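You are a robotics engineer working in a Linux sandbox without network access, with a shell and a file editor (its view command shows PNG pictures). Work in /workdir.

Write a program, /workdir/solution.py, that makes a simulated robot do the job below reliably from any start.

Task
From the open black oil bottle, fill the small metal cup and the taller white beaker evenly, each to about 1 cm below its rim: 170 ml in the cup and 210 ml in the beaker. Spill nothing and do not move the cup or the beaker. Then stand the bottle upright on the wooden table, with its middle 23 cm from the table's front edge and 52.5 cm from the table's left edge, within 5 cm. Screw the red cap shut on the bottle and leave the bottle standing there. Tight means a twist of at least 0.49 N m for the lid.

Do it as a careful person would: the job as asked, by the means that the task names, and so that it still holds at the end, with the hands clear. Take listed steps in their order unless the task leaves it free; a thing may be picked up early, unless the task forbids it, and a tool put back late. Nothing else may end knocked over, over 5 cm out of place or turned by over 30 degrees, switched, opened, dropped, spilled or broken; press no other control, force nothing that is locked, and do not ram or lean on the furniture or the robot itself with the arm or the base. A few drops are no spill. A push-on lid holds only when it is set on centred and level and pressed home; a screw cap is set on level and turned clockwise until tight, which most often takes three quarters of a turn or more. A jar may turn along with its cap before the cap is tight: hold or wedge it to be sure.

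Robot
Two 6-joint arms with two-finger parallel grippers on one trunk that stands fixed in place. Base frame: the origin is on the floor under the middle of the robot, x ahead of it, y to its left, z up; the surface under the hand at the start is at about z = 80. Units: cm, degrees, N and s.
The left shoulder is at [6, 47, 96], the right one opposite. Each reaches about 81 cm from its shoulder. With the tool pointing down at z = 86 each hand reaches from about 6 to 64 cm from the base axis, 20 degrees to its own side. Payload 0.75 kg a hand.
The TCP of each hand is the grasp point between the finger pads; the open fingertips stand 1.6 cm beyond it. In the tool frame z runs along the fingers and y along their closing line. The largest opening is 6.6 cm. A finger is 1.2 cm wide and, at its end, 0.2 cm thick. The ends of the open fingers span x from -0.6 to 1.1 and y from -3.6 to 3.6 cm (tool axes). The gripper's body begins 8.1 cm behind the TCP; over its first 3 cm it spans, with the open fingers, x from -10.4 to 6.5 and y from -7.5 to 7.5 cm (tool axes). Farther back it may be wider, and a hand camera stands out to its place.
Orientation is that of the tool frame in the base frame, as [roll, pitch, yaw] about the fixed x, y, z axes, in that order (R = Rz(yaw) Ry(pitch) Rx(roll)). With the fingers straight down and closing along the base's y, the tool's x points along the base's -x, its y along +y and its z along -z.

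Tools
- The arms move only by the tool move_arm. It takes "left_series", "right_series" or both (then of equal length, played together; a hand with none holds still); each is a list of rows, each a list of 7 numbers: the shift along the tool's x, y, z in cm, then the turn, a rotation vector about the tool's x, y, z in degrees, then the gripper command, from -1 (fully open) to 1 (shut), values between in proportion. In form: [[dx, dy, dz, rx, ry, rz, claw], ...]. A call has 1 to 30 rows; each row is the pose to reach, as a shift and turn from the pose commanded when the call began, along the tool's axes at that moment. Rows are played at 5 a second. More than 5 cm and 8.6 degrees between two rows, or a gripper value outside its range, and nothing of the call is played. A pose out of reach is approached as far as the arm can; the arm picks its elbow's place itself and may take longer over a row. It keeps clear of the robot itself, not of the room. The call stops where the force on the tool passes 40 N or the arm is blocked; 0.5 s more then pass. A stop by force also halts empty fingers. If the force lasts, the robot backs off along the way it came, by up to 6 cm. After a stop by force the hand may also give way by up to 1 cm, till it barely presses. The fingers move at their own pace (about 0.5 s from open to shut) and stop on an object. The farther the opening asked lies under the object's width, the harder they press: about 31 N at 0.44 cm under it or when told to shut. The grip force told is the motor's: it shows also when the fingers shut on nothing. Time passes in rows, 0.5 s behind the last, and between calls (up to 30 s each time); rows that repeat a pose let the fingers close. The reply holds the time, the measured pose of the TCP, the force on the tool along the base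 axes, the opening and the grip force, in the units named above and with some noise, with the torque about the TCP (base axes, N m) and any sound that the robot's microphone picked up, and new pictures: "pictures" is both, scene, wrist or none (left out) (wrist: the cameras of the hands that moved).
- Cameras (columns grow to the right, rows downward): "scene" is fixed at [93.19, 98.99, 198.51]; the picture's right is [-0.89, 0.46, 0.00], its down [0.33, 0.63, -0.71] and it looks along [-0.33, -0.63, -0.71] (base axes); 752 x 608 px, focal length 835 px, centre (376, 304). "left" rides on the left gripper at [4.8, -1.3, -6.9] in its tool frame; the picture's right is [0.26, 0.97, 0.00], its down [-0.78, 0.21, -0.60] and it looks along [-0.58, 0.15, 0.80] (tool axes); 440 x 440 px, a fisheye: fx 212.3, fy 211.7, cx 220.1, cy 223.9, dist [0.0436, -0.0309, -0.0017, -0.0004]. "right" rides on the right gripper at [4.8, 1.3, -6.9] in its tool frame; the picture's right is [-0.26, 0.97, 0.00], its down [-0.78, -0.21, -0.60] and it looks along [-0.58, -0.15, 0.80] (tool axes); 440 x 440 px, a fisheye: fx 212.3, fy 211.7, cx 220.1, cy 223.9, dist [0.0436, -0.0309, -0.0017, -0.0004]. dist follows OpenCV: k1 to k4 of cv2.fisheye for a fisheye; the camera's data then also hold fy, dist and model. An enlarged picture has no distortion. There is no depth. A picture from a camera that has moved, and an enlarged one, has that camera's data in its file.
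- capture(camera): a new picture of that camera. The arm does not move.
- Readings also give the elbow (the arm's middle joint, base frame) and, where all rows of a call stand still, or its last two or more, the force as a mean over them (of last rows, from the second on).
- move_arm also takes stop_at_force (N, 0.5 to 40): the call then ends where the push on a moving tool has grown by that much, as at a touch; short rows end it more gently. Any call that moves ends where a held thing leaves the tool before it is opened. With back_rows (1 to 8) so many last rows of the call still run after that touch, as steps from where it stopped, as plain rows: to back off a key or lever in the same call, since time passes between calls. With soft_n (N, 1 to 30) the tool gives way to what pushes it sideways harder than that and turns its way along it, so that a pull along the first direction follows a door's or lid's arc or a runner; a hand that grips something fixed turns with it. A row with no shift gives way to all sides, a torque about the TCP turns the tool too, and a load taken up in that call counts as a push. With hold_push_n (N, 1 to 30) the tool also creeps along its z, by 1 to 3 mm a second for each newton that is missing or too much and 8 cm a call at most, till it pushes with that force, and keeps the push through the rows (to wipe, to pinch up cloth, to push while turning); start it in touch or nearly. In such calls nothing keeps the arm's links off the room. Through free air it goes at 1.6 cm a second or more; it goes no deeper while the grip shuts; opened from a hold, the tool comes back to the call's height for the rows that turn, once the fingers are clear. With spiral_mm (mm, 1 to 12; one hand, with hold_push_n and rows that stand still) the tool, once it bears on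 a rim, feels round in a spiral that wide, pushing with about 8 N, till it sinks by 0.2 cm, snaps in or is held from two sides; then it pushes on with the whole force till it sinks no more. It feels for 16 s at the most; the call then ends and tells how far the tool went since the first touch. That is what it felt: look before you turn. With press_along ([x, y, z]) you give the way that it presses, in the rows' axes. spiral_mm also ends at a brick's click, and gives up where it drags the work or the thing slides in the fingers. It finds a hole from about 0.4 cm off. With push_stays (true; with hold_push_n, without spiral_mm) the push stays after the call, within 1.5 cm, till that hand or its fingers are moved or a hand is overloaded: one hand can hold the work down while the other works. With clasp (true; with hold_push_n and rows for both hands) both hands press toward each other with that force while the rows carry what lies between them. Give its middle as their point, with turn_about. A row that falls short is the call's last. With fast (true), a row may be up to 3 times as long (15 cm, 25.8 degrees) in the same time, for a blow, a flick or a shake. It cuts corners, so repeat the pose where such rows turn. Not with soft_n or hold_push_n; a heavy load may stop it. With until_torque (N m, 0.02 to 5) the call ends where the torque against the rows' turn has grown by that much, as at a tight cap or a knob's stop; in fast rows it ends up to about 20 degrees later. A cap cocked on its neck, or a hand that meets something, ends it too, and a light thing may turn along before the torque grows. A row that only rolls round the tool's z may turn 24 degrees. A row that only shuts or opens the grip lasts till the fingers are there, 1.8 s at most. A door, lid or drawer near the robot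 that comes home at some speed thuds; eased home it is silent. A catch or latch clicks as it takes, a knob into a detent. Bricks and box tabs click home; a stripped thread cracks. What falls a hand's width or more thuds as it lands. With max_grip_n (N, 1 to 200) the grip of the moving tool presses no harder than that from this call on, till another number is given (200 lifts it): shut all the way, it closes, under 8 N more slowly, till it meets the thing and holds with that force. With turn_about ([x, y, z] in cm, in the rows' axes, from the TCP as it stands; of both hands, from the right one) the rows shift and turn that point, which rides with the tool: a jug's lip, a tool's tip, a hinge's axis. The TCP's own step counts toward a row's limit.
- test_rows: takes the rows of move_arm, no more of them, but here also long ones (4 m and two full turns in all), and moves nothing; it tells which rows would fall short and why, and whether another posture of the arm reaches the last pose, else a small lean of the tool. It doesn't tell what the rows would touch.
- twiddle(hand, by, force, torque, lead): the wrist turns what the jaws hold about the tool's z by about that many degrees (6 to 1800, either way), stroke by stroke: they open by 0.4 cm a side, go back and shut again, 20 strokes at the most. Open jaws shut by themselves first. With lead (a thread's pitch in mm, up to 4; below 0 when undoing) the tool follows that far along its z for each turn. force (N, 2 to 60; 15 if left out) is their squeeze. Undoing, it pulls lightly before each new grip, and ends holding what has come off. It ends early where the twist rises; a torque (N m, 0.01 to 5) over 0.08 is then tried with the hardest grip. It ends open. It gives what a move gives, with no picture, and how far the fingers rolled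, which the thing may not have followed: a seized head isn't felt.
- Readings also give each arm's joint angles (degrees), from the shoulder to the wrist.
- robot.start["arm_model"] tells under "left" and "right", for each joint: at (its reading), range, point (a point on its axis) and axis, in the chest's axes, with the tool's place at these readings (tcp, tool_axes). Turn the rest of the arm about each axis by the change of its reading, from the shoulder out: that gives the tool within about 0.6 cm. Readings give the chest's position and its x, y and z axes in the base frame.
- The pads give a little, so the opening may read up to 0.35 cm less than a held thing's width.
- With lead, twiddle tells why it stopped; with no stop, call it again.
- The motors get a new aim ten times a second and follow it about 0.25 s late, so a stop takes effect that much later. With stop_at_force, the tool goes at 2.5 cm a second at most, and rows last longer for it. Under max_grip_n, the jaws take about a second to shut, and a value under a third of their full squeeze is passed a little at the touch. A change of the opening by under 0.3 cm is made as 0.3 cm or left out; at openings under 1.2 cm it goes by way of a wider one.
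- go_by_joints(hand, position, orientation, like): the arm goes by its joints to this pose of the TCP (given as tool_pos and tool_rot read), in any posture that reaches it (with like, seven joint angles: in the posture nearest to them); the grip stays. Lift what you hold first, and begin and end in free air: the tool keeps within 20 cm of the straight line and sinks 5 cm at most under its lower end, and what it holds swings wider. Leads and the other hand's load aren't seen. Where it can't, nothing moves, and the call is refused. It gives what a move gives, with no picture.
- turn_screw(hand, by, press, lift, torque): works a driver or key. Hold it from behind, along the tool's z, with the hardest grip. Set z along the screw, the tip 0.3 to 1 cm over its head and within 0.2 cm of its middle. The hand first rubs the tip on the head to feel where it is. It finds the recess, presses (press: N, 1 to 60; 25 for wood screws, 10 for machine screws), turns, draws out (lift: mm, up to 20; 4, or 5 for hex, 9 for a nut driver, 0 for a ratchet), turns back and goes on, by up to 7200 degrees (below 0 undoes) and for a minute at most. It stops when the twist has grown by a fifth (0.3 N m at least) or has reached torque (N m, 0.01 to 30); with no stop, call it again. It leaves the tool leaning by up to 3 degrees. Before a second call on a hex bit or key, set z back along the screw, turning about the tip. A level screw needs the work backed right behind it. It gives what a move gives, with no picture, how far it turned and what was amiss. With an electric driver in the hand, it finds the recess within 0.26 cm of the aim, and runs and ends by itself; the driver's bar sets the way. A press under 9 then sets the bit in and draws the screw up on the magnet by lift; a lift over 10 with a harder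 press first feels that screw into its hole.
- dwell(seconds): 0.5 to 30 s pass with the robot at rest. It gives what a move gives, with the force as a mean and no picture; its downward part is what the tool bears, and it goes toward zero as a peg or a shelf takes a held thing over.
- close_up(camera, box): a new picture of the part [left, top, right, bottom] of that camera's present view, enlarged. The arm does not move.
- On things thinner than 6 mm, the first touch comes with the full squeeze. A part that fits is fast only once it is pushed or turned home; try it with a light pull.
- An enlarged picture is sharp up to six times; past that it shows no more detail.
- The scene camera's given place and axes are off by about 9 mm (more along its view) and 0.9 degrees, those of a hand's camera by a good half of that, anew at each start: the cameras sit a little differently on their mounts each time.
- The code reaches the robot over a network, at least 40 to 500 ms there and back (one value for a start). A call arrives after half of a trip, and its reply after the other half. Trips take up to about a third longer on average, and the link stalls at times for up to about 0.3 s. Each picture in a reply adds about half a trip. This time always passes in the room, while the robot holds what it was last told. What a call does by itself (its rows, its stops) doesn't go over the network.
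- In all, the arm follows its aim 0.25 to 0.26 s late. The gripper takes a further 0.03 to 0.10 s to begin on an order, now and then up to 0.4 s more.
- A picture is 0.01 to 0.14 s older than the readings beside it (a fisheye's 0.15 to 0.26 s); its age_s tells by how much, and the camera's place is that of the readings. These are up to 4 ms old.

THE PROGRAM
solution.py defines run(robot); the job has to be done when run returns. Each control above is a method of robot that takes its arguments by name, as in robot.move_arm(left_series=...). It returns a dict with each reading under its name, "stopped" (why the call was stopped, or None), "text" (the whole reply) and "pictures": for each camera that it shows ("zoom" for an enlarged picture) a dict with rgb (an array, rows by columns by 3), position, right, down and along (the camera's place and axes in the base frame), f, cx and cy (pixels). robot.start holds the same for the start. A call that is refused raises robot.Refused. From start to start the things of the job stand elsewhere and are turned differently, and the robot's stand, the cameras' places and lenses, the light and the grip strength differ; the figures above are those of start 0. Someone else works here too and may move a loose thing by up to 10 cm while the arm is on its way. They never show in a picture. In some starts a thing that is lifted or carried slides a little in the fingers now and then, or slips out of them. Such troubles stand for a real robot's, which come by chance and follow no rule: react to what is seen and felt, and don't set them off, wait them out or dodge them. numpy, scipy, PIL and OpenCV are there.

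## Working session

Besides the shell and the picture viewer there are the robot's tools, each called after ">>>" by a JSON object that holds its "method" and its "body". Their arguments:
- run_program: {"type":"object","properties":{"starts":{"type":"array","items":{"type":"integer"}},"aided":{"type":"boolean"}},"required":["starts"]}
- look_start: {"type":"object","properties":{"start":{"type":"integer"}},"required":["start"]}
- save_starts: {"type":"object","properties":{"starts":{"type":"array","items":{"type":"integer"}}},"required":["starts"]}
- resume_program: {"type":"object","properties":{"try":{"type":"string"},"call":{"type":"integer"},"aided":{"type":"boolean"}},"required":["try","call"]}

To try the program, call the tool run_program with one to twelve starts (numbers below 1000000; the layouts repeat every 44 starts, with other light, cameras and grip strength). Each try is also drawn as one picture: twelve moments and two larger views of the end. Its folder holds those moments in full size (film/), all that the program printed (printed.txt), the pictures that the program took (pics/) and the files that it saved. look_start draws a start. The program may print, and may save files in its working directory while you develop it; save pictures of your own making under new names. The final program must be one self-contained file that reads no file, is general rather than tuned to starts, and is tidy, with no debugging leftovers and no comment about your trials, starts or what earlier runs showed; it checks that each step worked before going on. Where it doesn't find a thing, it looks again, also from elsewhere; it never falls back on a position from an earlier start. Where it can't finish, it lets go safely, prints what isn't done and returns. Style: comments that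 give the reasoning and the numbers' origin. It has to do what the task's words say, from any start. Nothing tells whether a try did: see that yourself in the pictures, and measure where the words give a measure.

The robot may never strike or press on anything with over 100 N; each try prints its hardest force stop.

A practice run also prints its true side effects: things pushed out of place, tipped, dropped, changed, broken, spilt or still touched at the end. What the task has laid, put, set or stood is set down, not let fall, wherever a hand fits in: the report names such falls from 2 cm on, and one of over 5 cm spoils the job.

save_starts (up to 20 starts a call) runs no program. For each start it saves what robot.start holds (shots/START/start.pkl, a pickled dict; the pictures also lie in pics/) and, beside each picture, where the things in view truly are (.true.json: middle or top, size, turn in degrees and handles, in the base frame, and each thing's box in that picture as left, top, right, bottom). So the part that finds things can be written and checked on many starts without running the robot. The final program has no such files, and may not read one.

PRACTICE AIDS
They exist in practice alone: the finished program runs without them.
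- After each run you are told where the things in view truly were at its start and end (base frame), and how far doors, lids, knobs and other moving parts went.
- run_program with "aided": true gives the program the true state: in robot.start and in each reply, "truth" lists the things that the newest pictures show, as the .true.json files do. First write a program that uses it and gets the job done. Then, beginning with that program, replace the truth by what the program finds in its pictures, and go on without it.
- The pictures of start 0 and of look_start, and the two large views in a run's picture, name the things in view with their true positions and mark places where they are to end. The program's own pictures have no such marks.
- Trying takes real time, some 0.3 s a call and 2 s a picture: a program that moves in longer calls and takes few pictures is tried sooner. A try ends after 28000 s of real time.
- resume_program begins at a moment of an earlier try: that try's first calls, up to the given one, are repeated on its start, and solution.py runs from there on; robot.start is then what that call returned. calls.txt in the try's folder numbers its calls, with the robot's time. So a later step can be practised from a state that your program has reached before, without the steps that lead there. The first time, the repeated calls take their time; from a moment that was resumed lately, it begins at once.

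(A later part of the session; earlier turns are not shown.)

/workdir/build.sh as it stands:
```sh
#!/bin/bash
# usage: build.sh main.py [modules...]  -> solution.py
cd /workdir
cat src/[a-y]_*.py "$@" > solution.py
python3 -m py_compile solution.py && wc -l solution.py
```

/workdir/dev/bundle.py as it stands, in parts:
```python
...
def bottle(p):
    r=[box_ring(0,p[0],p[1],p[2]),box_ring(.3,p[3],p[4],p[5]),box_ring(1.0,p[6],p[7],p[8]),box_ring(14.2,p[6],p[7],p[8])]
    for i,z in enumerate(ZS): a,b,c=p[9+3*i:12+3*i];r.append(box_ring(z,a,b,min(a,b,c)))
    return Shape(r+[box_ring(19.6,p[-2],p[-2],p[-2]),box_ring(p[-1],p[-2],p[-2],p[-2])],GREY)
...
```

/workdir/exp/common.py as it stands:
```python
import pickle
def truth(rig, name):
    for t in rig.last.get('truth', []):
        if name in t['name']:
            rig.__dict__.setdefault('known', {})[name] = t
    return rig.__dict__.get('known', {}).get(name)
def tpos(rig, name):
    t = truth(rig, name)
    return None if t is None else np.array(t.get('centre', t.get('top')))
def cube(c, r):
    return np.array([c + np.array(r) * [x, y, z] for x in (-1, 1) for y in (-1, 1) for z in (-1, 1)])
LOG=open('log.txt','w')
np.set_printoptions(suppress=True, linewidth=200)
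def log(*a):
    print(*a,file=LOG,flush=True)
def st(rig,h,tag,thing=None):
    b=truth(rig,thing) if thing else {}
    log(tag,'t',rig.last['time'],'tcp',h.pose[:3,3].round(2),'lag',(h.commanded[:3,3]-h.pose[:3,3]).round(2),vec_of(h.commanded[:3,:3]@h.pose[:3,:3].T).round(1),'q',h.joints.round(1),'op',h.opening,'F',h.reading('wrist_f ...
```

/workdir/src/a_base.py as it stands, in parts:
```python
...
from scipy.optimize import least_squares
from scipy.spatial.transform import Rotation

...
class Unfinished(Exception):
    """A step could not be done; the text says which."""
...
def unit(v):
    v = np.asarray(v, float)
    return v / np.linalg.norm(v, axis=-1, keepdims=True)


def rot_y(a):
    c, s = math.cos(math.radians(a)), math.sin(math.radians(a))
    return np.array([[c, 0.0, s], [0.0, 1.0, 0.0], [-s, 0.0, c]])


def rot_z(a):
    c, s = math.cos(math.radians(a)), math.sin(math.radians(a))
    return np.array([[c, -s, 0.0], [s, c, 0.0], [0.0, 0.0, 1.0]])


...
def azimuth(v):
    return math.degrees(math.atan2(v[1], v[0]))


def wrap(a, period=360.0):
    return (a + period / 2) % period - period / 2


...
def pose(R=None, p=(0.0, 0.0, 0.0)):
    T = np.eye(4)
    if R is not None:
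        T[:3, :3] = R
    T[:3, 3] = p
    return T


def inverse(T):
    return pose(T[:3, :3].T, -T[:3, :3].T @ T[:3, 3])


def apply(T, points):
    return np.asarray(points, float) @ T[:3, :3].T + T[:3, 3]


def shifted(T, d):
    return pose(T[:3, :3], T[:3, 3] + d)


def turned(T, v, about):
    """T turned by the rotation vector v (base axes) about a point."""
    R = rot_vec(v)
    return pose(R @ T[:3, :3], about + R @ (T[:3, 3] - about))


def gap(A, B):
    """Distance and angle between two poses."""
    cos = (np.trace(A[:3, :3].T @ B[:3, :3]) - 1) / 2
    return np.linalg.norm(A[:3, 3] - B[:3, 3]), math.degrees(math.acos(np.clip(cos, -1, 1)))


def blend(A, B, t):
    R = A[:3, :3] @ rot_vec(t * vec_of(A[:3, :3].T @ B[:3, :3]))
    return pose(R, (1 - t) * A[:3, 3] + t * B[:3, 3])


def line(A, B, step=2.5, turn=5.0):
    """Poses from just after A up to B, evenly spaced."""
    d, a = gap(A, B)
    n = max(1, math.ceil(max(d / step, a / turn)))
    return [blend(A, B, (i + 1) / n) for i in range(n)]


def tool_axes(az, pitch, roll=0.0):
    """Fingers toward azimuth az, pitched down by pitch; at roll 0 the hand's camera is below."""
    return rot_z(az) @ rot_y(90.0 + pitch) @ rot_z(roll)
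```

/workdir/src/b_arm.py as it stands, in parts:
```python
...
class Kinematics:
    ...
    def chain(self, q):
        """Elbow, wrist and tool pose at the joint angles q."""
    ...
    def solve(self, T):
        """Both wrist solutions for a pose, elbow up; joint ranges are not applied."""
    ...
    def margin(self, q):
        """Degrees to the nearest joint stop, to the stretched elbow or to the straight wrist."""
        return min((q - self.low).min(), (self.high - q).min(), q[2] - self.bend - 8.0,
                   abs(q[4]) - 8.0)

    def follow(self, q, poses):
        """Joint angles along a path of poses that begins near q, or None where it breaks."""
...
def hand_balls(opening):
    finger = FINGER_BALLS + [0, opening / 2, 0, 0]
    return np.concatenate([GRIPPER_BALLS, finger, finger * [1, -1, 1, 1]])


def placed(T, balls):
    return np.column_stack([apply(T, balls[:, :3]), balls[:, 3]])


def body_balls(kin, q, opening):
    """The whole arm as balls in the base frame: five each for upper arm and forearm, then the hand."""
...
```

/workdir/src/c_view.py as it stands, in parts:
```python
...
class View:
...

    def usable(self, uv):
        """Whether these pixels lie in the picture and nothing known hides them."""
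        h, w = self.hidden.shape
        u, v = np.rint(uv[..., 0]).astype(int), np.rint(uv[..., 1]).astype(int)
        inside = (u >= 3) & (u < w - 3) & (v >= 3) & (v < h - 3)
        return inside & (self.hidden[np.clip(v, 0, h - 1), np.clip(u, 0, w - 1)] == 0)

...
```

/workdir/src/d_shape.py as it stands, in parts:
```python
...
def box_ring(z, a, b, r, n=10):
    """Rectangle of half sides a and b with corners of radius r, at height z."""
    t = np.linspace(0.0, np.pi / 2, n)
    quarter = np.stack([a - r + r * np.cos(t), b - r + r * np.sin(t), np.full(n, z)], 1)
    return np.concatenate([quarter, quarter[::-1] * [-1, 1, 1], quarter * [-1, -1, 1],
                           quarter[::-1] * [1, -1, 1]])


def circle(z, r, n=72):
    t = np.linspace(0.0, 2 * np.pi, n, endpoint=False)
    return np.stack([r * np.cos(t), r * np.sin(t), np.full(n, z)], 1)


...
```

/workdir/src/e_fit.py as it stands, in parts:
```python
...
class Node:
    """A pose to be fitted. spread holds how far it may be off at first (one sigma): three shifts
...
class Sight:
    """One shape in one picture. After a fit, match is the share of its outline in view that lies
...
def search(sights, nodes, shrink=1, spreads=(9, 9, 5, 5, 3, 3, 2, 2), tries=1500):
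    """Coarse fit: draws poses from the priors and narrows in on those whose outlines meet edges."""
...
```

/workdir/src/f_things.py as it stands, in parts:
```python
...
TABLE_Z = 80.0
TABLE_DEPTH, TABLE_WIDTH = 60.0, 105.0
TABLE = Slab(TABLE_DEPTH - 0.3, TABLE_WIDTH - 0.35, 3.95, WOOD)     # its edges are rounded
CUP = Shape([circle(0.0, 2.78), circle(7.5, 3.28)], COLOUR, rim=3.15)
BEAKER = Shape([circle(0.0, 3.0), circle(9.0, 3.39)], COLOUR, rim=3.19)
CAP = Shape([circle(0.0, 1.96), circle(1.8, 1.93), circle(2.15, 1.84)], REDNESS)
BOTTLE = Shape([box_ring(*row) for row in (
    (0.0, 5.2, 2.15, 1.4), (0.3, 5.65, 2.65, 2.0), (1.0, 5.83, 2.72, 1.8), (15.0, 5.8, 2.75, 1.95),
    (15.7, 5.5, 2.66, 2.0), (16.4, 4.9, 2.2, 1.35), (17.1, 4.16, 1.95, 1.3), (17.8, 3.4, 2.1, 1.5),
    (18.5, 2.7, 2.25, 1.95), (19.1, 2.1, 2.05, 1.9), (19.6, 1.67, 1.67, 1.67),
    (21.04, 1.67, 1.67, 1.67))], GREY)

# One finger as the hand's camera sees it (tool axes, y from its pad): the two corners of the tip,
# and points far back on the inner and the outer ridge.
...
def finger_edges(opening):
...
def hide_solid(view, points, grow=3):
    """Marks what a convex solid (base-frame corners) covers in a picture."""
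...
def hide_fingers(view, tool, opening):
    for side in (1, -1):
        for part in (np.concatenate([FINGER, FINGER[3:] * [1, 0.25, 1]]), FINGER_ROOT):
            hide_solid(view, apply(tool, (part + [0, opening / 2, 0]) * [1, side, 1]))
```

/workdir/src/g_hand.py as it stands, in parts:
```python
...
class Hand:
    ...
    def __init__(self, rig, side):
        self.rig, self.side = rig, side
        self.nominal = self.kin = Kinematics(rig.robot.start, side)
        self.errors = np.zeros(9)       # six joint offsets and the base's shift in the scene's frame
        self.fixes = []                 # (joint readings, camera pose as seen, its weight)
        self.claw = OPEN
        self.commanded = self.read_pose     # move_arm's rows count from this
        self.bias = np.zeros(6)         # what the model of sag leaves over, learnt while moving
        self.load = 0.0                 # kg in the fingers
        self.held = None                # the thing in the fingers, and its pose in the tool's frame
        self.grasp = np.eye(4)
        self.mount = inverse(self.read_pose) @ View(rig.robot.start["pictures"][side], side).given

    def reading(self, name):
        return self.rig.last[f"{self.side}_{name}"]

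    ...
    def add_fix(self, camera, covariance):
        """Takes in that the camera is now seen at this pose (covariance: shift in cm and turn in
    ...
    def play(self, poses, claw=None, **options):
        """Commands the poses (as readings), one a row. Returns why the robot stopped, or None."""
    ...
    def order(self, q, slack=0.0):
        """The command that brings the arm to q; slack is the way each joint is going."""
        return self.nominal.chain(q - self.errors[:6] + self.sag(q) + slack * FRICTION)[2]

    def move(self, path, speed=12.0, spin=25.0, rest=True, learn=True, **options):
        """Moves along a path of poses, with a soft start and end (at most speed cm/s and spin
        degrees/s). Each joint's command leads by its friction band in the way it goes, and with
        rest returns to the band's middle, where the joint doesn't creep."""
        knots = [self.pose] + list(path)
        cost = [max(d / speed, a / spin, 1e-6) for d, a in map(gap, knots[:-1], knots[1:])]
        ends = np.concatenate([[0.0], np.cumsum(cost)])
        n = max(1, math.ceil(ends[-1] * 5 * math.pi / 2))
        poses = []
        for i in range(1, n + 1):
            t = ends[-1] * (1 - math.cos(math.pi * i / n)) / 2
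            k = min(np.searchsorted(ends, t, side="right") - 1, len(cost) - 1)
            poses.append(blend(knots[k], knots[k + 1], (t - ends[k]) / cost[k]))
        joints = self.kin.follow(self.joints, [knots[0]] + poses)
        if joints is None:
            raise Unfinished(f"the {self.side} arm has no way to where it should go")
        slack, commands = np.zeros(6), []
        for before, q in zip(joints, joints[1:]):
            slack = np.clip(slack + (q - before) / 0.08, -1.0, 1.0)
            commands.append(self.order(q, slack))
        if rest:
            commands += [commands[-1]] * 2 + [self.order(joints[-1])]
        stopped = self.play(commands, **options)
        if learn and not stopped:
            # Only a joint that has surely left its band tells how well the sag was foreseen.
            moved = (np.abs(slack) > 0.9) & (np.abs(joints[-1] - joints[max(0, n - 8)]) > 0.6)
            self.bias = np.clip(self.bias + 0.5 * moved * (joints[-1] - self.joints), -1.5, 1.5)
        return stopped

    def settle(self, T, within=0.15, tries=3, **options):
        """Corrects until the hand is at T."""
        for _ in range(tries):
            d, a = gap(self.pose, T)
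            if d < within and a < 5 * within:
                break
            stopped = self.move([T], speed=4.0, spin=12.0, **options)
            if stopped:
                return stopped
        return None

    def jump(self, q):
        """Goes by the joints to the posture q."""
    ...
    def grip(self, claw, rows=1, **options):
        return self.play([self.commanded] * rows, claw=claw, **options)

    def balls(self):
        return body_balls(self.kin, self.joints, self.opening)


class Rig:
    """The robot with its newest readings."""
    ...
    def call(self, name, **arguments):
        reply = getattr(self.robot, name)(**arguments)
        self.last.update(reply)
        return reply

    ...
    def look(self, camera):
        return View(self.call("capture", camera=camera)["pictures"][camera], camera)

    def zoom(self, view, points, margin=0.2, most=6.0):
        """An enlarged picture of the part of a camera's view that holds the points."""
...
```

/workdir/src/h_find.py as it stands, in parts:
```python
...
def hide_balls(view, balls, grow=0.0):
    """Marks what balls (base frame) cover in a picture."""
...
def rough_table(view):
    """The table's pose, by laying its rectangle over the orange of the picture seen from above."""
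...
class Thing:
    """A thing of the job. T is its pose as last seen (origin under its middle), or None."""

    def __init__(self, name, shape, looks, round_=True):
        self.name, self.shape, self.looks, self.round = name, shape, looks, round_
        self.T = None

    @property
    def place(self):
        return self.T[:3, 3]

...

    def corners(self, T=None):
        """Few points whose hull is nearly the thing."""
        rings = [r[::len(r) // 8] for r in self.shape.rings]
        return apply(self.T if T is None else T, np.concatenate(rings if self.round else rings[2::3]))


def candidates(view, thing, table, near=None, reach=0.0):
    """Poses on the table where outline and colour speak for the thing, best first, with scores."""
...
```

```bash
cd /workdir; python3 - <<'EOF'
s=open('src/g_hand.py').read()
a=s.index('    def move(self'); b=s.index('    def settle(self')
s=s[:a]+'''    def drive(self, path, speed=14.0, spin=28.0, rest=True, **options):
        """Moves through closely spaced postures, with a soft start and end (at most speed cm/s and
        spin degrees/s). Each joint's command leads by its friction band in the way it goes, and
        with rest returns to the band's middle, where the joint doesn't creep."""
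        knots = np.array([self.joints] + list(path))
        poses = [self.kin.chain(q)[2] for q in knots]
        steps = np.array(list(map(gap, poses[:-1], poses[1:])))
        cost = np.max([steps[:, 0] / speed, steps[:, 1] / spin,
                       np.abs(np.diff(knots, axis=0)).max(1) / (1.5 * spin)], axis=0)
        ends = np.concatenate([[0.0], np.cumsum(cost + 1e-6)])
        n = max(1, math.ceil(ends[-1] * 5 * math.pi / 2))
        times = ends[-1] * (1 - np.cos(math.pi * np.arange(n + 1) / n)) / 2
        joints = np.stack([np.interp(times, ends, column) for column in knots.T], 1)
        slack, commands = np.zeros(6), []
        for before, q in zip(joints, joints[1:]):
            slack = np.clip(slack + (q - before) / 0.08, -1.0, 1.0)
            commands.append(self.order(q, slack))
        if rest:
            commands += [commands[-1]] * 2 + [self.order(joints[-1])]
        stopped = self.play(commands, **options)
        if not stopped and not self.touching:
            # Only a joint that has surely left its band tells how well the sag was foreseen.
            moved = (np.abs(slack) > 0.9) & (np.abs(joints[-1] - joints[max(0, n - 8)]) > 0.6)
            self.bias = np.clip(self.bias + 0.5 * moved * (joints[-1] - self.joints), -1.5, 1.5)
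        return stopped

    def move(self, T, **options):
        """Moves straight to a pose."""
        path = self.kin.follow(self.joints, line(self.pose, T, 1.0, 2.0))
        if path is None:
            raise Unfinished(f"the {self.side} arm has no way to where it should go")
        return self.drive(path, **options)

    def travel(self, path, **options):
        """Like drive, but rows can't say which way to go through a straight wrist: the stretches
        that come near it are gone by the joints."""
        path = np.array(path)
        bent = np.abs(path[:, 4]) > 9.0
        while len(path):
            n = np.argmin(bent) if not bent.all() else len(path)
            if n:
                stopped = self.drive(path[:n], **options)
            else:
                n = min(np.argmax(bent) + 1 if bent.any() else len(path), 12)
                stopped = self.jump(path[n - 1])
            if stopped:
                return stopped
            path, bent = path[n:], bent[n:]
        return None

'''+s[b:]
s=s.replace("self.move([T], speed=4.0","self.move(T, speed=4.0")
s=s.replace('''        self.held = None  ''','''        self.touching = False           # whether the hand or its load rests against something
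        self.held = None  ''')
s=s.replace('''        return body_balls(self.kin, self.joints, self.opening)
''','''        balls = body_balls(self.kin, self.joints, self.opening)
        if self.held:
            return np.concatenate([balls, placed(self.pose @ self.grasp, self.held.balls)])
        return balls
''')
open('src/g_hand.py','w').write(s)

s=open('src/h_find.py').read()
s=s.replace('''    def __init__(self, name, shape, looks, round_=True):
        self.name, self.shape, self.looks, self.round = name, shape, looks, round_
        self.T = None
''','''    def __init__(self, name, shape, looks, boxes=None, balls=None):
        self.name, self.shape, self.looks = name, shape, looks
        self.round = boxes is None
        self.boxes = boxes              # as an obstacle: (half length, half width, height) each
        self.balls = balls              # as a load
        self.T = None
''')
s=s.replace('''    def corners(self, T=None):''','''    def distance(self, points, T):
        p = (points - T[:3, 3]) @ T[:3, :3]
        if self.round:
            out = np.hypot(p[:, 0], p[:, 1]) - self.shape.high[0]
            return np.hypot(np.maximum(out, 0), np.maximum(p[:, 2] - self.shape.height, 0))
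        return np.linalg.norm(np.maximum(np.abs(p)[:, None] - self.boxes, 0), axis=2).min(1)

    def corners(self, T=None):''')
open('src/h_find.py','w').write(s)

s=open('src/f_things.py').read()
s=s.replace('''# One finger as the hand's''','''BOTTLE_BOXES = np.array([[5.83, 2.75, 15.7], [4.9, 2.4, 17.2], [3.4, 2.2, 19.2], [1.7, 1.7, 21.1]])
BOTTLE_BALLS = np.array(
    [[x, 0, z, 2.85] for x in (-3, 0, 3) for z in (2.9, 5.9, 8.9, 11.9, 14.2)]
    + [[0, 0, 17.0, 2.4], [0, 0, 19.2, 1.8]]
    + [[*p, 0.0] for p in (*circle(21.04, 1.67, 8), *box_ring(0.0, 5.6, 2.55, 1.8, 2))])
CAP_BALLS = np.array([[*p, 0.0] for p in circle(0.0, 1.96, 8)] + [[0, 0, 1.1, 1.1]])

# One finger as the hand's''')
open('src/f_things.py','w').write(s)
EOF
cat > src/i_scene.py <<'EOF'
class Scene:
    """What is known of the table and its things. Its frame is the base frame as the scene camera
    sees it, which is a centimetre or two off; the arms are calibrated to that same frame."""

    def __init__(self, rig):
        self.rig = rig
        self.camera = self.table = None
        self.bottle = Thing("bottle", BOTTLE, looks_black, BOTTLE_BOXES, BOTTLE_BALLS)
        self.cup = Thing("cup", CUP, looks_grey)
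        self.beaker = Thing("beaker", BEAKER, looks_grey)
        self.cap = Thing("cap", CAP, looks_red, balls=CAP_BALLS)
        self.things = [self.bottle, self.cup, self.beaker, self.cap]

    def standing(self):
        """The things whose place is known and that no hand holds."""
        return [t for t in self.things if t.T is not None and all(h.held is not t for h in self.rig.hands)]

    def hide_arms(self, view, but=None):
        for hand in self.rig.hands:
            balls = body_balls(hand.kin, hand.joints, hand.opening)
            if hand.side == view.camera:
                hide_fingers(view, hand.pose, hand.opening)
                balls = balls[:7]
            if but is not None:         # only what is nearer than this point can hide it
                eye = view.T[:3, 3]
                balls = balls[np.linalg.norm(balls[:, :3] - eye, axis=1) < np.linalg.norm(but - eye) + 4]
            hide_balls(view, balls, 0.3 if hand.fixes else 2.0)

    def hide_things(self, view, behind, T):
        """Hides the things that stand between the camera and the thing behind, at pose T."""
        eye = view.T[:3, 3]
        for thing in self.things:
            if thing is not behind and thing.T is not None:
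                middle, far = apply(thing.T, thing.shape.middle), apply(T, behind.shape.middle)
                apart = np.linalg.norm((middle - far)[:2])
                if apart > 3.5 and np.linalg.norm((middle - eye)[:2]) < np.linalg.norm((far - eye)[:2]):
                    hide_solid(view, thing.corners(), 2)

    def view(self, hand=None):
        """A new picture from the scene camera or a hand's, with the arms marked as hidden."""
        view = self.rig.look(hand.side if hand else "scene")
        if hand:
            view.T = hand.pose @ hand.mount
        elif self.camera is not None:
            view.T = self.camera
        self.hide_arms(view)
        return view

    def find_table(self):
        """Fits the table and the scene camera's pose to the table's edges."""
        view = self.view()
        rough = rough_table(view)
        if rough is None:
            return False
        # The camera is off by 0.9 cm, more along its view, and 0.9 degrees; the table stands square.
        camera = Node(view.given, (0.55, 0.55, 1.4, 0.55, 0.55, 0.55), axes=view.given[:3, :3])
        table = Node(rough, (2, 2, 0, 0, 0, 0.3))
        sight = Sight(view, camera, TABLE, table, 0.1, 300)
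        search([sight], [camera, table])
        refine([sight], [camera, table])
        if sight.match < 0.7 or sight.shown < 0.4:
            return False
        self.camera, self.table = camera.T, table.T
        return True

    def fit(self, view, thing, T, shift=0.6, turn=6.0):
        """Fits a standing thing near T to a picture. Returns its pose and the sight."""
        node = thing.standing(T, shift, turn)
        sight = Sight(view, Node(view.T), thing.shape, node, 0.05 if thing.round else 0.12)
        ppcm = view.f[0] / np.linalg.norm(T[:3, 3] - view.T[:3, 3])
        search([sight], [node], max(1, round(ppcm / 8)), (5, 5, 3, 3, 2), 500)
        refine([sight], [node])
        return node.T, sight

    def close_view(self, view, thing, T, margin=0.25):
        near = self.rig.zoom(view, thing.corners(T), margin)
        self.hide_arms(near, apply(T, thing.shape.middle))
        self.hide_things(near, thing, T)
        return near

    def is_there(self, view, thing):
        """Whether a picture shows the thing where it was last seen; None if too little is in view."""
        view = view.copy()
        self.hide_things(view, thing, thing.T)
        node = thing.standing(thing.T, 0.15, 1.0)
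        sight = Sight(view, Node(view.T), thing.shape, node, 0.05 if thing.round else 0.12)
        refine([sight], [node], (1.5, 1.0, 1.0))
        if sight.shown < 0.4:
            return None
        return sight.match > 0.55 and gap(node.T, thing.T)[0] < 0.5

    def find(self, view, thing):
        """Seeks a thing anywhere on the table and confirms it in an enlarged picture."""
        free = view.copy()
        for other in self.things:
            if other is not thing and other.T is not None:
                hide_solid(free, other.corners(), 1)
        for score, T in candidates(free, thing, self.table):
            if score < 0.6 or any(o is not thing and gap(o.T, T)[0] < 4.0 for o in self.standing()):
                continue
            near = self.close_view(view, thing, T)
            T, sight = self.fit(near, thing, T)
            if sight.match < 0.6 or sight.shown < 0.5:
                continue
            if thing in (self.cup, self.beaker):    # they look alike but for 1.5 cm of height
                twin = self.cup if thing is self.beaker else self.beaker
                if self.fit(near, twin, T, 1.2)[1].match > sight.match:
                    continue
            thing.T = T
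            return True
        return False

    def update(self, view=None):
        """Checks that the standing things are where they were, and seeks those that aren't.
        Returns the things whose place is new or now unknown."""
        view = view or self.view()
        changed = [t for t in self.things if t.T is None]
        changed += [t for t in self.standing() if self.is_there(view, t) is False]
        before = {t: t.T for t in changed}
        for thing in changed:
            thing.T = None
        for thing in sorted(changed, key=self.things.index):
            self.find(view, thing)
        return [t for t in changed if t.T is None or before[t] is None
                or gap(t.T, before[t])[0] > 0.4
                or abs(wrap(azimuth(t.T[:3, 0]) - azimuth(before[t][:3, 0]), 180)) > 2.5]

    def fit_mount(self, hand):
        """Finds how the hand's camera truly sits (off by some 0.5 cm) from the fingers' edges."""
        view = self.rig.look(hand.side)
        camera = Node(hand.mount, (0.45, 0.35, 0.45, 0.3, 0.3, 0.3))
        sight = Sight(view, camera, finger_edges(hand.opening), Node(np.eye(4)), 0.02)
        search([sight], [camera], 1, (17, 17, 9, 9, 5, 5, 3, 3, 2, 2))
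        refine([sight], [camera])
        if sight.match > 0.6:
            hand.mount = camera.T
        return sight.match > 0.6

    def fix(self, hand):
        """Calibrates an arm by what its camera sees of the table and the things."""
        view = self.view(hand)
        shift, turn = (0.7, 1.2) if hand.fixes else (1.5, 3.0)
        camera = Node(view.T, (shift,) * 3 + (turn,) * 3)
        table = Node(self.table, (0.4, 0.4, 0, 0, 0, 0.2))
        sights = [Sight(view, camera, TABLE, table, 0.1, 200)]
        for thing in self.standing():
            own = view.copy()
            self.hide_things(own, thing, thing.T)
            sights.append(Sight(own, camera, thing.shape, thing.standing(thing.T, 0.15, 1.5),
                                0.05 if thing.round else 0.12, 40 if thing is self.cap else 100))
        nodes = [camera] + [s.thing for s in sights]
        search(sights, nodes, 1, (17, 17, 9, 9, 5, 5, 3, 3, 2, 2)[2 if hand.fixes else 0:])
        covariance = refine(sights, nodes)[:6, :6] * np.outer(camera.spread, camera.spread)
        seen = [s for s in sights if s.shown > 0.25]
        if len(seen) < 2 or np.mean([s.match for s in seen]) < 0.6:
            return False
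        hand.add_fix(camera.T, covariance)
        return True


EOF
cat > src/j_plan.py <<'EOF'
# ---------------------------------------------------------------------------------------------
# Ways through the room
# ---------------------------------------------------------------------------------------------

PLATFORM_X, PLATFORM_Z = 18.5, 83.8     # front edge and top of the robot's own platform


def between(a, b, step=4.0):
    """Postures from just after a up to b, on a straight line of the joints."""
    n = max(1, math.ceil(np.abs((b - a) * [1.6, 1.6, 1.2, 0.6, 0.8, 0.4]).max() / step))
    return [a + (b - a) * (i + 1) / n for i in range(n)]


class Space:
    """The room as one arm meets it. places gives the pose of each thing that is in the way, load a
    thing in the fingers and its pose in the tool's frame, other the other arm's balls."""

    def __init__(self, scene, hand, opening=None, load=None, places=None, other=None):
        self.kin, self.load = hand.kin, load
        self.opening = hand.opening if opening is None else opening
        self.places = {t: t.T for t in scene.standing()} if places is None else places
        self.other = scene.rig.other(hand).balls() if other is None else other
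        self.back = scene.table[0, 3] + TABLE_DEPTH / 2 + 8.0       # a wall stands behind the table

    def balls(self, q):
        balls = body_balls(self.kin, q, self.opening)[2:]
        if self.load:
            thing, grasp = self.load
            return np.concatenate([balls, placed(self.kin.chain(q)[2] @ grasp, thing.balls)])
        return balls

    def gaps(self, balls):
        """The distance of each ball from everything in the way."""
        p = balls[:, :3]
        foot = np.hypot(*(p[:, :2] - self.kin.shoulder[:2]).T)
        base = np.hypot(np.maximum(foot - 9.0, 0), np.maximum(p[:, 2] - 100.0, 0))
        base[:3] = np.inf
        d = [p[:, 2] - TABLE_Z, self.back - p[:, 0], p[:, 0] + 12.0, base,
             np.hypot(np.maximum(p[:, 0] - PLATFORM_X, 0), np.maximum(p[:, 2] - PLATFORM_Z, 0))]
        d += [thing.distance(p, T) for thing, T in self.places.items()]
        if len(self.other):
            d.append((cdist(p, self.other[:, :3]) - self.other[:, 3]).min(1) - 1.0)
        return np.min(d, axis=0) - balls[:, 3]

    def room(self, q):
        balls = self.balls(q)
        own = (cdist(balls[12:, :3], balls[:4, :3]) - balls[12:, 3:] - balls[:4, 3]).min()
        return min(self.gaps(balls).min(), own)

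    def allows(self, q, need):
        if min((q - self.kin.low).min(), (self.kin.high - q).min()) < 1.0:
            return False
        if self.load and self.load[0].shape is BOTTLE:  # open: it stays within 25 degrees of upright
            if abs(q[4]) < 9.5 or (self.kin.chain(q)[2] @ self.load[1])[2, 2] < 0.9:
                return False
        return self.room(q) >= need

    def stopovers(self, a, b, count):
        """Postures to go by: the tool between both ends, but higher and scattered."""
        rng, A, B = np.random.default_rng(0), self.kin.chain(a)[2], self.kin.chain(b)[2]
        for i in range(count):
            t = rng.choice([0.0, 1.0, rng.uniform()])
            T = shifted(blend(A, B, t), [*rng.normal(0, 2 + 12 * i / count, 2), rng.uniform(0, 25)])
            T = turned(T, [0, 0, rng.normal(0, 40 * i / count)], T[:3, 3])
            yield from self.kin.solve(T)
            if not self.load:
                yield a + t * (b - a) + rng.normal([0, -25, 0, 0, 0, 0], [10, 15, 20, 20, 20, 20])

    def route(self, a, b, need=3.0, count=60):
        """Postures from a to b that keep need cm from everything (less near an end that has less),
        or None. Shortest way over scattered stopovers; a leg is checked only when it is wanted."""
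        ends = [(self.kin.chain(q)[2][:3, 3], self.room(q)) for q in (a, b)]

        def free(q):
            tool = self.kin.chain(q)[2][:3, 3]
            return self.allows(q, min([need] + [room - 0.2 + 0.15 * np.linalg.norm(tool - p)
                                                for p, room in ends]))

        if all(map(free, between(a, b))):
            return between(a, b)
        nodes = np.array([a, b] + [q for q in self.stopovers(a, b, count) if free(q)])
        cost = cdist(*[nodes * [1.6, 1.6, 1.2, 0.6, 0.8, 0.4]] * 2) + 5.0
        cost[0, 1] = cost[1, 0] = np.inf
        checked = set()
        for _ in range(3 * count):
            length, before = dijkstra(cost, indices=1, return_predecessors=True)
            if not np.isfinite(length[0]):
                break
            way = [0]
            while way[-1] != 1:
                way.append(before[way[-1]])
            for i, j in zip(way, way[1:]):
                if (i, j) not in checked and not all(map(free, between(nodes[i], nodes[j]))):
                    cost[i, j] = cost[j, i] = np.inf
                    break
                checked.add((i, j))
            else:
                return [q for i, j in zip(way, way[1:]) for q in between(nodes[i], nodes[j])]
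        return None


EOF
python3 - <<'EOF'
s=open('/workdir/src/a_base.py').read()
s=s.replace("from scipy.spatial.transform","from scipy.sparse.csgraph import dijkstra\nfrom scipy.spatial.distance import cdist\nfrom scipy.spatial.transform")
open('/workdir/src/a_base.py','w').write(s)
s=open('/workdir/src/c_view.py').read()
s=s.replace('''    def usable(self''','''    def copy(self):
        """The same picture with its own mask of what is hidden."""
        view = copy.copy(self)
        view.hidden, view.maps = self.hidden.copy(), {}
        return view

    def usable(self''')
open('/workdir/src/c_view.py','w').write(s)
EOF
cat > exp/e6.py <<'EOF'
import time
NAMES={'bottle':'bottle','cup':'cup','beaker':'beaker','cap':'lid'}
def report(rig,sc):
    tt=truth(rig,'table'); off=sc.table[:3,3]-tt['top'] if tt else np.zeros(3)
    for t in sc.things:
        p=tpos(rig,NAMES[t.name])
        log(t.name,None if t.T is None else t.place[:2].round(2),None if p is None or t.T is None else (t.place-off-p)[:2].round(2), '' if t.round or t.T is None else round(wrap(azimuth(t.T[:3,0])-truth(rig,'bottle')['yaw'],180),1))
_refine=refine
def refine(sights,nodes,*a):
    r=_refine(sights,nodes,*a); log('   fit',sights[0].view.camera,[(round(float(s.match),2),round(float(s.shown),2)) for s in sights]); return r
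def run(robot):
    rig=Rig(robot); sc=Scene(rig); t0=time.process_time()
    log('table',sc.find_table()); sc.update(); report(rig,sc); log('cpu',time.process_time()-t0)
    for h in rig.hands:
        m=h.mount; log('mount',sc.fit_mount(h),(h.mount[:3,3]-m[:3,3]).round(2))
        for k in range(2):
            log('fix',sc.fix(h),h.errors.round(2))
    log('again',[t.name for t in sc.update()],'cpu',time.process_time()-t0)
EOF
./build.sh exp/common.py exp/e6.py
```

```text
1305 solution.py
```

>>> {"method": "run_program", "body": {"starts": [0,6,40,45], "aided": true}}

```text
start 0: the program ran to its end; ended at 9 s after 14 calls; force stops 0; side effects: none; picture: runs/010_start0/film.png
truly, at the start (base frame, cm): motor oil bottle middle [36.7, 0.8, 91.1], turned 4.0 degrees; oil cup middle [52.8, -16.8, 83.8], turned 176.0 degrees; coolant beaker middle [30.0, -23.2, 84.5], turned 167.0 degrees; long wooden table top [50.0, 2.5, 80.0], turned 90.0 degrees; lid middle [23.3, 13.0, 81.1], turned 90.0 degrees
truly, at the end (base frame, cm): motor oil bottle middle [36.7, 0.8, 91.1], turned 4.0 degrees; oil cup middle [52.8, -16.8, 83.8], turned 176.0 degrees; coolant beaker middle [30.0, -23.2, 84.5], turned 167.0 degrees; long wooden table top [50.0, 2.5, 80.0], turned 90.0 degrees; lid middle [23.3, 13.0, 81.1], turned 90.0 degrees

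start 6: the program ran to its end; ended at 8 s after 13 calls; force stops 0; side effects: none; picture: runs/010_start6/film.png
truly, at the start (base frame, cm): motor oil bottle middle [47.2, 11.3, 91.1], turned -113.0 degrees; oil cup middle [59.2, -0.2, 83.8], turned -133.0 degrees; coolant beaker middle [26.9, -10.9, 84.5], turned 133.0 degrees; long wooden table top [50.0, 7.5, 80.0], turned 90.0 degrees; lid middle [29.0, 14.8, 81.1], turned 90.0 degrees
truly, at the end (base frame, cm): motor oil bottle middle [47.2, 11.3, 91.1], turned -113.0 degrees; oil cup middle [59.2, -0.2, 83.8], turned -133.0 degrees; coolant beaker middle [26.9, -10.9, 84.5], turned 133.0 degrees; long wooden table top [50.0, 7.5, 80.0], turned 90.0 degrees; lid middle [29.0, 14.8, 81.1], turned 90.0 degrees

start 40: the program ran to its end; ended at 8 s after 12 calls; force stops 0; side effects: none; picture: runs/010_start40/film.png
truly, at the start (base frame, cm): motor oil bottle middle [33.9, -14.6, 91.1], turned 87.0 degrees; oil cup middle [55.9, -15.9, 83.8], turned -94.0 degrees; coolant beaker middle [43.6, -41.5, 84.5], turned -70.0 degrees; long wooden table top [50.0, 7.5, 80.0], turned 90.0 degrees; lid middle [29.0, -1.2, 81.1], turned 90.0 degrees
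truly, at the end (base frame, cm): motor oil bottle middle [33.9, -14.6, 91.1], turned 87.0 degrees; oil cup middle [55.9, -15.9, 83.8], turned -94.0 degrees; coolant beaker middle [43.6, -41.5, 84.5], turned -70.0 degrees; long wooden table top [50.0, 7.5, 80.0], turned 90.0 degrees; lid middle [29.0, -1.2, 81.1], turned 90.0 degrees

start 45: the program ran to its end; ended at 8 s after 12 calls; force stops 0; side effects: none; picture: runs/010_start45/film.png
truly, at the start (base frame, cm): motor oil bottle middle [54.9, 5.8, 91.1], turned -128.0 degrees; oil cup middle [68.4, -27.9, 83.8], turned 28.0 degrees; coolant beaker middle [42.5, -16.7, 84.5], turned -103.0 degrees; long wooden table top [50.0, -2.5, 80.0], turned 90.0 degrees; lid middle [41.0, 8.0, 81.1], turned 90.0 degrees
truly, at the end (base frame, cm): motor oil bottle middle [54.9, 5.8, 91.1], turned -128.0 degrees; oil cup middle [68.4, -27.9, 83.8], turned 28.0 degrees; coolant beaker middle [42.5, -16.7, 84.5], turned -103.0 degrees; long wooden table top [50.0, -2.5, 80.0], turned 90.0 degrees; lid middle [41.0, 8.0, 81.1], turned 90.0 degrees
```

```bash
cd /workdir; for s in 0 6 40 45; do echo == $s; cat runs/010_start$s/log.txt; done
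```

```text
== 0
   fit scene [(1.0, 0.88)]
table True
   fit scene [(0.99, 1.0)]
   fit scene [(0.51, 1.0)]
   fit scene [(0.99, 1.0)]
   fit scene [(0.62, 1.0)]
   fit scene [(1.0, 1.0)]
   fit scene [(0.44, 1.0)]
   fit scene [(1.0, 1.0)]
bottle [36.29  2.01] [ 0.22 -0.17] -2.2
cup [ 52.47 -15.55] [ 0.29 -0.13] 
beaker [ 29.52 -22.09] [ 0.14 -0.27] 
cap [22.72 14.13] [ 0.05 -0.25] 
cpu 2.707233568
   fit right [(0.77, 0.98)]
mount True [-0.58 -0.02 -0.09]
   fit right [(1.0, 0.46), (1.0, 0.6), (0.96, 1.0), (0.85, 1.0), (0.96, 1.0)]
fix True [ 0.87 -0.13 -0.29  0.49 -0.84 -2.42 -0.41  0.69 -0.11]
   fit right [(1.0, 0.46), (1.0, 0.61), (0.98, 1.0), (0.86, 1.0), (1.0, 1.0)]
fix True [ 0.86 -0.14 -0.3   0.5  -0.84 -2.43 -0.41  0.68 -0.1 ]
   fit left [(0.9, 0.98)]
mount True [-0.11 -0.37  0.48]
   fit left [(1.0, 0.56), (0.65, 0.79), (0.0, 0.0), (0.92, 1.0), (1.0, 1.0)]
fix True [-0.04 -0.17  0.51  1.1   2.5  -2.38  0.5   1.47  0.32]
   fit left [(1.0, 0.56), (0.65, 0.79), (0.0, 0.0), (0.92, 1.0), (1.0, 1.0)]
fix True [-0.04 -0.17  0.51  1.09  2.5  -2.41  0.51  1.48  0.32]
   fit scene [(1.0, 1.0)]
   fit scene [(0.98, 1.0)]
   fit scene [(0.99, 0.96)]
   fit scene [(0.95, 1.0)]
again [] cpu 6.6190663569999995
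== 6
   fit scene [(1.0, 0.62)]
table True
   fit scene [(0.84, 1.0)]
   fit scene [(0.99, 1.0)]
   fit scene [(0.51, 1.0)]
   fit scene [(1.0, 1.0)]
   fit scene [(0.5, 1.0)]
   fit scene [(1.0, 1.0)]
bottle [47.7   9.49] [-0.03  0.05] 0.9
cup [59.71 -2.07] [-0.02 -0.01] 
beaker [ 27.43 -12.84] [ 0.01 -0.09] 
cap [29.52 12.9 ] [-0.01 -0.04] 
cpu 2.9222696790000002
   fit right [(0.91, 0.96)]
mount True [-0.31 -0.16  0.62]
   fit right [(1.0, 0.48), (0.0, 0.0), (0.95, 1.0), (0.92, 1.0), (1.0, 1.0)]
fix True [-0.88 -0.11 -0.18  0.74 -0.7   2.78 -0.22 -1.6  -0.27]
   fit right [(1.0, 0.48), (0.0, 0.0), (0.94, 1.0), (0.93, 1.0), (1.0, 1.0)]
fix True [-0.89 -0.12 -0.19  0.75 -0.71  2.79 -0.21 -1.61 -0.27]
   fit left [(0.95, 1.0)]
mount True [ 0.39  0.11 -0.54]
   fit left [(0.99, 0.58), (0.98, 1.0), (1.0, 0.1), (0.95, 1.0), (1.0, 1.0)]
fix True [-0.    0.15 -0.27 -0.58 -0.5   1.2   0.22 -1.82  0.06]
   fit left [(1.0, 0.56), (0.99, 1.0), (1.0, 0.43), (0.95, 1.0), (1.0, 1.0)]
fix True [-0.01  0.16 -0.26 -0.59 -0.47  1.24  0.23 -1.86  0.07]
   fit scene [(0.79, 1.0)]
   fit scene [(0.98, 1.0)]
   fit scene [(0.91, 1.0)]
   fit scene [(1.0, 1.0)]
again [] cpu 6.822932858
== 40
   fit scene [(0.98, 0.8)]
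table True
   fit scene [(0.91, 0.69)]
   fit scene [(0.99, 1.0)]
   fit scene [(0.56, 1.0)]
   fit scene [(0.87, 1.0)]
   fit scene [(0.57, 1.0)]
bottle [ 34.22 -14.76] [-0.02 -0.21] -0.7
cup [ 56.27 -15.85] [ 0.03 -0.  ] 
beaker [ 44.03 -41.45] [ 0.09 -0.  ] 
cap None None 
cpu 3.0999791389999998
   fit right [(0.7, 0.97)]
mount True [-0.59  0.04  0.15]
   fit right [(0.99, 0.45), (0.91, 0.8), (0.97, 1.0), (0.93, 0.38)]
fix True [-0.49  0.05  0.04  2.12 -1.2   1.58 -0.   -0.46 -0.4 ]
   fit right [(0.99, 0.45), (0.91, 0.8), (0.96, 1.0), (0.95, 0.39)]
fix True [-0.49  0.05  0.04  2.14 -1.19  1.58  0.   -0.46 -0.39]
   fit left [(0.96, 0.99)]
mount True [ 0.27  0.02 -0.07]
   fit left [(0.88, 0.34), (0.0, 0.0), (0.35, 0.25), (0.0, 0.0)]
fix True [-0.12 -0.31 -0.24  1.13 -0.75  0.27 -0.31  0.13 -0.12]
   fit left [(1.0, 0.34), (0.0, 0.0), (0.64, 0.12), (0.0, 0.0)]
fix False [-0.12 -0.31 -0.24  1.13 -0.75  0.27 -0.31  0.13 -0.12]
   fit scene [(0.95, 0.88)]
   fit scene [(0.93, 1.0)]
   fit scene [(0.93, 1.0)]
again ['cap'] cpu 6.511574547
== 45
   fit scene [(0.89, 0.6)]
table True
   fit scene [(0.72, 0.93)]
   fit scene [(0.92, 1.0)]
   fit scene [(0.65, 1.0)]
   fit scene [(0.87, 1.0)]
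   fit scene [(0.43, 1.0)]
bottle [56.93  4.39] [-0.68 -0.87] -2.6
cup [ 70.71 -29.6 ] [-0.4  -1.15] 
beaker [ 44.28 -17.9 ] [-0.93 -0.65] 
cap None None 
cpu 3.4658377799999998
   fit right [(0.92, 0.97)]
mount True [-0.07 -0.38  0.26]
   fit right [(0.95, 0.52), (1.0, 0.25), (0.95, 1.0), (0.96, 1.0)]
fix True [-0.88  0.39  0.39  1.77  0.   -0.41  1.6  -1.77 -0.22]
   fit right [(0.95, 0.52), (1.0, 0.25), (0.94, 1.0), (0.96, 1.0)]
fix True [-0.9   0.38  0.39  1.82  0.01 -0.42  1.64 -1.8  -0.22]
   fit left [(0.96, 0.94)]
mount True [-0.25  0.71  0.93]
   fit left [(1.0, 0.25), (1.0, 0.16), (0.0, 0.0), (0.0, 0.0)]
fix False [0. 0. 0. 0. 0. 0. 0. 0. 0.]
   fit left [(1.0, 0.25), (1.0, 0.16), (0.0, 0.0), (0.0, 0.0)]
fix False [0. 0. 0. 0. 0. 0. 0. 0. 0.]
   fit scene [(1.0, 0.91)]
   fit scene [(0.92, 1.0)]
   fit scene [(0.96, 1.0)]
again ['cap'] cpu 7.34231076
```

```bash
cd /workdir; cat >> exp/common.py <<'EOF'
import time
NAMES={'bottle':'bottle','cup':'cup','beaker':'beaker','cap':'lid'}
def report(rig,sc):
    tt=truth(rig,'table'); off=sc.table[:3,3]-tt['top'] if tt else np.zeros(3)
    for t in sc.things:
        p=tpos(rig,NAMES[t.name])
        log(t.name,None if t.T is None else t.place[:2].round(2),None if p is None or t.T is None else (t.place-off-p)[:2].round(2), '' if t.round or t.T is None or p is None else round(wrap(azimuth(t.T[:3,0])-truth(rig,'bottle')['yaw'],180),1))
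def begin(robot):
    rig=Rig(robot); sc=Scene(rig)
    sc.find_table(); sc.update(); report(rig,sc)
    for h in rig.hands: log(h.side,sc.fit_mount(h),sc.fix(h),h.errors.round(2))
    return rig,sc
EOF
cat > exp/e7.py <<'EOF'
def side_grasp(B,flip,pitch,roll,height):
    R=tool_axes(flip,pitch,roll)
    return B@pose(R,np.array([0,0,height])-R@[0.3,0,1.0])
def pour_pose(lip,psi,tilt,side):
    R=rot_z(psi)@rot_y(tilt)@rot_z(-90*side)
    return pose(R,lip-R@[0,side*1.6,21.04])
def pour_path(sc,h,space,grasp,cup,psi,side,sign):
    out=[];z=cup.top[2]+3.0
    hb=placed(inverse(grasp),hand_balls(5.5)); balls=np.concatenate([hb,BOTTLE_BALLS])
    for tilt in range(105,-1,-5):
        for _ in range(30):
            B=pour_pose(np.r_[cup.place[:2],z],psi,tilt,side)
            g=space.gaps(placed(B,balls)).min()
            if g>1.95: break
            z+=max(0.2,2-g)
        s=[q for q in h.kin.solve(B@inverse(grasp)) if q[4]*sign>0]
        if not s or h.kin.margin(s[0])<3 or (out and np.abs(s[0]-out[-1][2]).max()>25): return None
        out.append((tilt,z,s[0]))
    return out[::-1]
def go(sc,h,q,**kw):
    sp=Space(sc,h,load=(h.held,h.grasp) if h.held else None)
    t0=time.process_time();way=sp.route(h.joints,q); log('route',None if way is None else len(way),round(time.process_time()-t0,1))
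    return h.travel(way,**kw)
def run(robot):
    rig,sc=begin(robot); h=rig.right; l=rig.left
    go(sc,l,np.array([10,-20,90,0,100,0.]))
    best=[]
    for flip in(0,180):
        for roll in (0,180):
          for pitch in (10,):
            G=side_grasp(sc.bottle.T,flip,pitch,roll,11.0)
            for q in h.kin.solve(G):
                sp=Space(sc,h,places={t:t.T for t in sc.standing() if t is not sc.bottle})
                pre=h.kin.follow(q,line(G,shifted(G,-11*unit(G[:3,2]*[1,1,0])+[0,0,2])))
                if pre is None: continue
                m=min(h.kin.margin(x) for x in [q]+pre); r=min(sp.room(x) for x in [q]+pre)
                log(flip,roll,pitch,q.round(),round(m,1),round(r,1))
                if m>3 and r>1.5:
                    grasp=inverse(G)@sc.bottle.T
                    ok=[(max(abs(x[2][5]) for x in p)+10*p[15][1],psi,side,p) for psi in range(0,360,15) for side in(1,-1) for p in [pour_path(sc,h,sp,grasp,sc.cup,psi,side,q[4])] if p]
                    log('   ',[(o[1],o[2],round(o[3][15][1],1)) for o in ok])
                    if ok: best.append((min(o[0] for o in ok),G,q,pre,min(ok,key=lambda o:o[0])))
    _,G,q,pre,(_,psi,side,path)=min(best,key=lambda b:b[0])
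    rel=inverse(sc.bottle.T)@G
    go(sc,h,pre[-1]); st(rig,h,'pre')
    log(sc.fix(h),h.errors.round(2))
    v=sc.view(h); T,s=sc.fit(v,sc.bottle,sc.bottle.T,0.5,2.0); log('close',s.match,s.shown,(T-sc.bottle.T)[:3,3].round(2),azimuth(T[:3,0])-azimuth(sc.bottle.T[:3,0]))
    G=T@rel
    h.settle(shifted(G,-8.5*unit(G[:3,2]*[1,1,0]))); v=sc.view(h)
    h.move(G,speed=5); st(rig,h,'in','bottle'); v=sc.view(h)
    h.grip(1,rows=4); st(rig,h,'shut','bottle'); log(h.reading('grasp_force'))
    h.held=sc.bottle; h.grasp=inverse(h.pose)@T; h.load=0.6
    r=rig.call('dwell',seconds=1); log(r['text'][:600])
    h.move(shifted(h.pose,[0,0,4]),speed=4); v=sc.view(); st(rig,h,'up','bottle')
    h.move(shifted(h.pose,[0,0,9]),speed=8); v=sc.view(); st(rig,h,'up','bottle')
    go(sc,h,path[0][2]); v=sc.view(); st(rig,h,'over','bottle'); log(psi,side,[(p[0],round(p[1],1)) for p in path])
    h.drive([p[2] for p in path[1:9]],spin=15)
    tl=np.array([p[0] for p in path]);Q=np.array([p[2] for p in path])
    at=lambda t:np.array([np.interp(t,tl,c) for c in Q.T])
    box=cube(sc.cup.place+[0,0,8],[5,5,8]); v=sc.view()
    for t in np.arange(44,100,2.0):
        h.drive([at(t)],spin=5); z=rig.zoom(v,box,0.0); st(rig,h,f'tilt {t}','bottle'); log('     ',truth(rig,'cup'))
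        if t==78: break
    h.drive([at(t) for t in np.arange(76,-1,-2)],spin=20); z=rig.zoom(v,box,0.0); v=sc.view(); st(rig,h,'back','bottle')
    log(rig.last['text'])
EOF
./build.sh exp/common.py exp/e7.py
```

```text
1364 solution.py
```

>>> {"method": "run_program", "body": {"starts": [0], "aided": true}}

```text
start 0: the program ran to its end; ended at 111 s after 74 calls; force stops 0; side effects: oil bottle is still touched; picture: runs/011_start0/film.png
truly, at the start (base frame, cm): motor oil bottle middle [36.7, 0.8, 91.1], turned 4.0 degrees; oil cup middle [52.8, -16.8, 83.8], turned 176.0 degrees; coolant beaker middle [30.0, -23.2, 84.5], turned 167.0 degrees; long wooden table top [50.0, 2.5, 80.0], turned 90.0 degrees; lid middle [23.3, 13.0, 81.1], turned 90.0 degrees
truly, at the end (base frame, cm): motor oil bottle middle [54.2, -17.3, 100.0], turned 77.0 degrees; oil cup middle [52.9, -16.8, 83.8], turned 175.0 degrees; coolant beaker middle [30.0, -23.2, 84.5], turned 167.0 degrees; long wooden table top [50.0, 2.5, 80.0], turned 90.0 degrees
```

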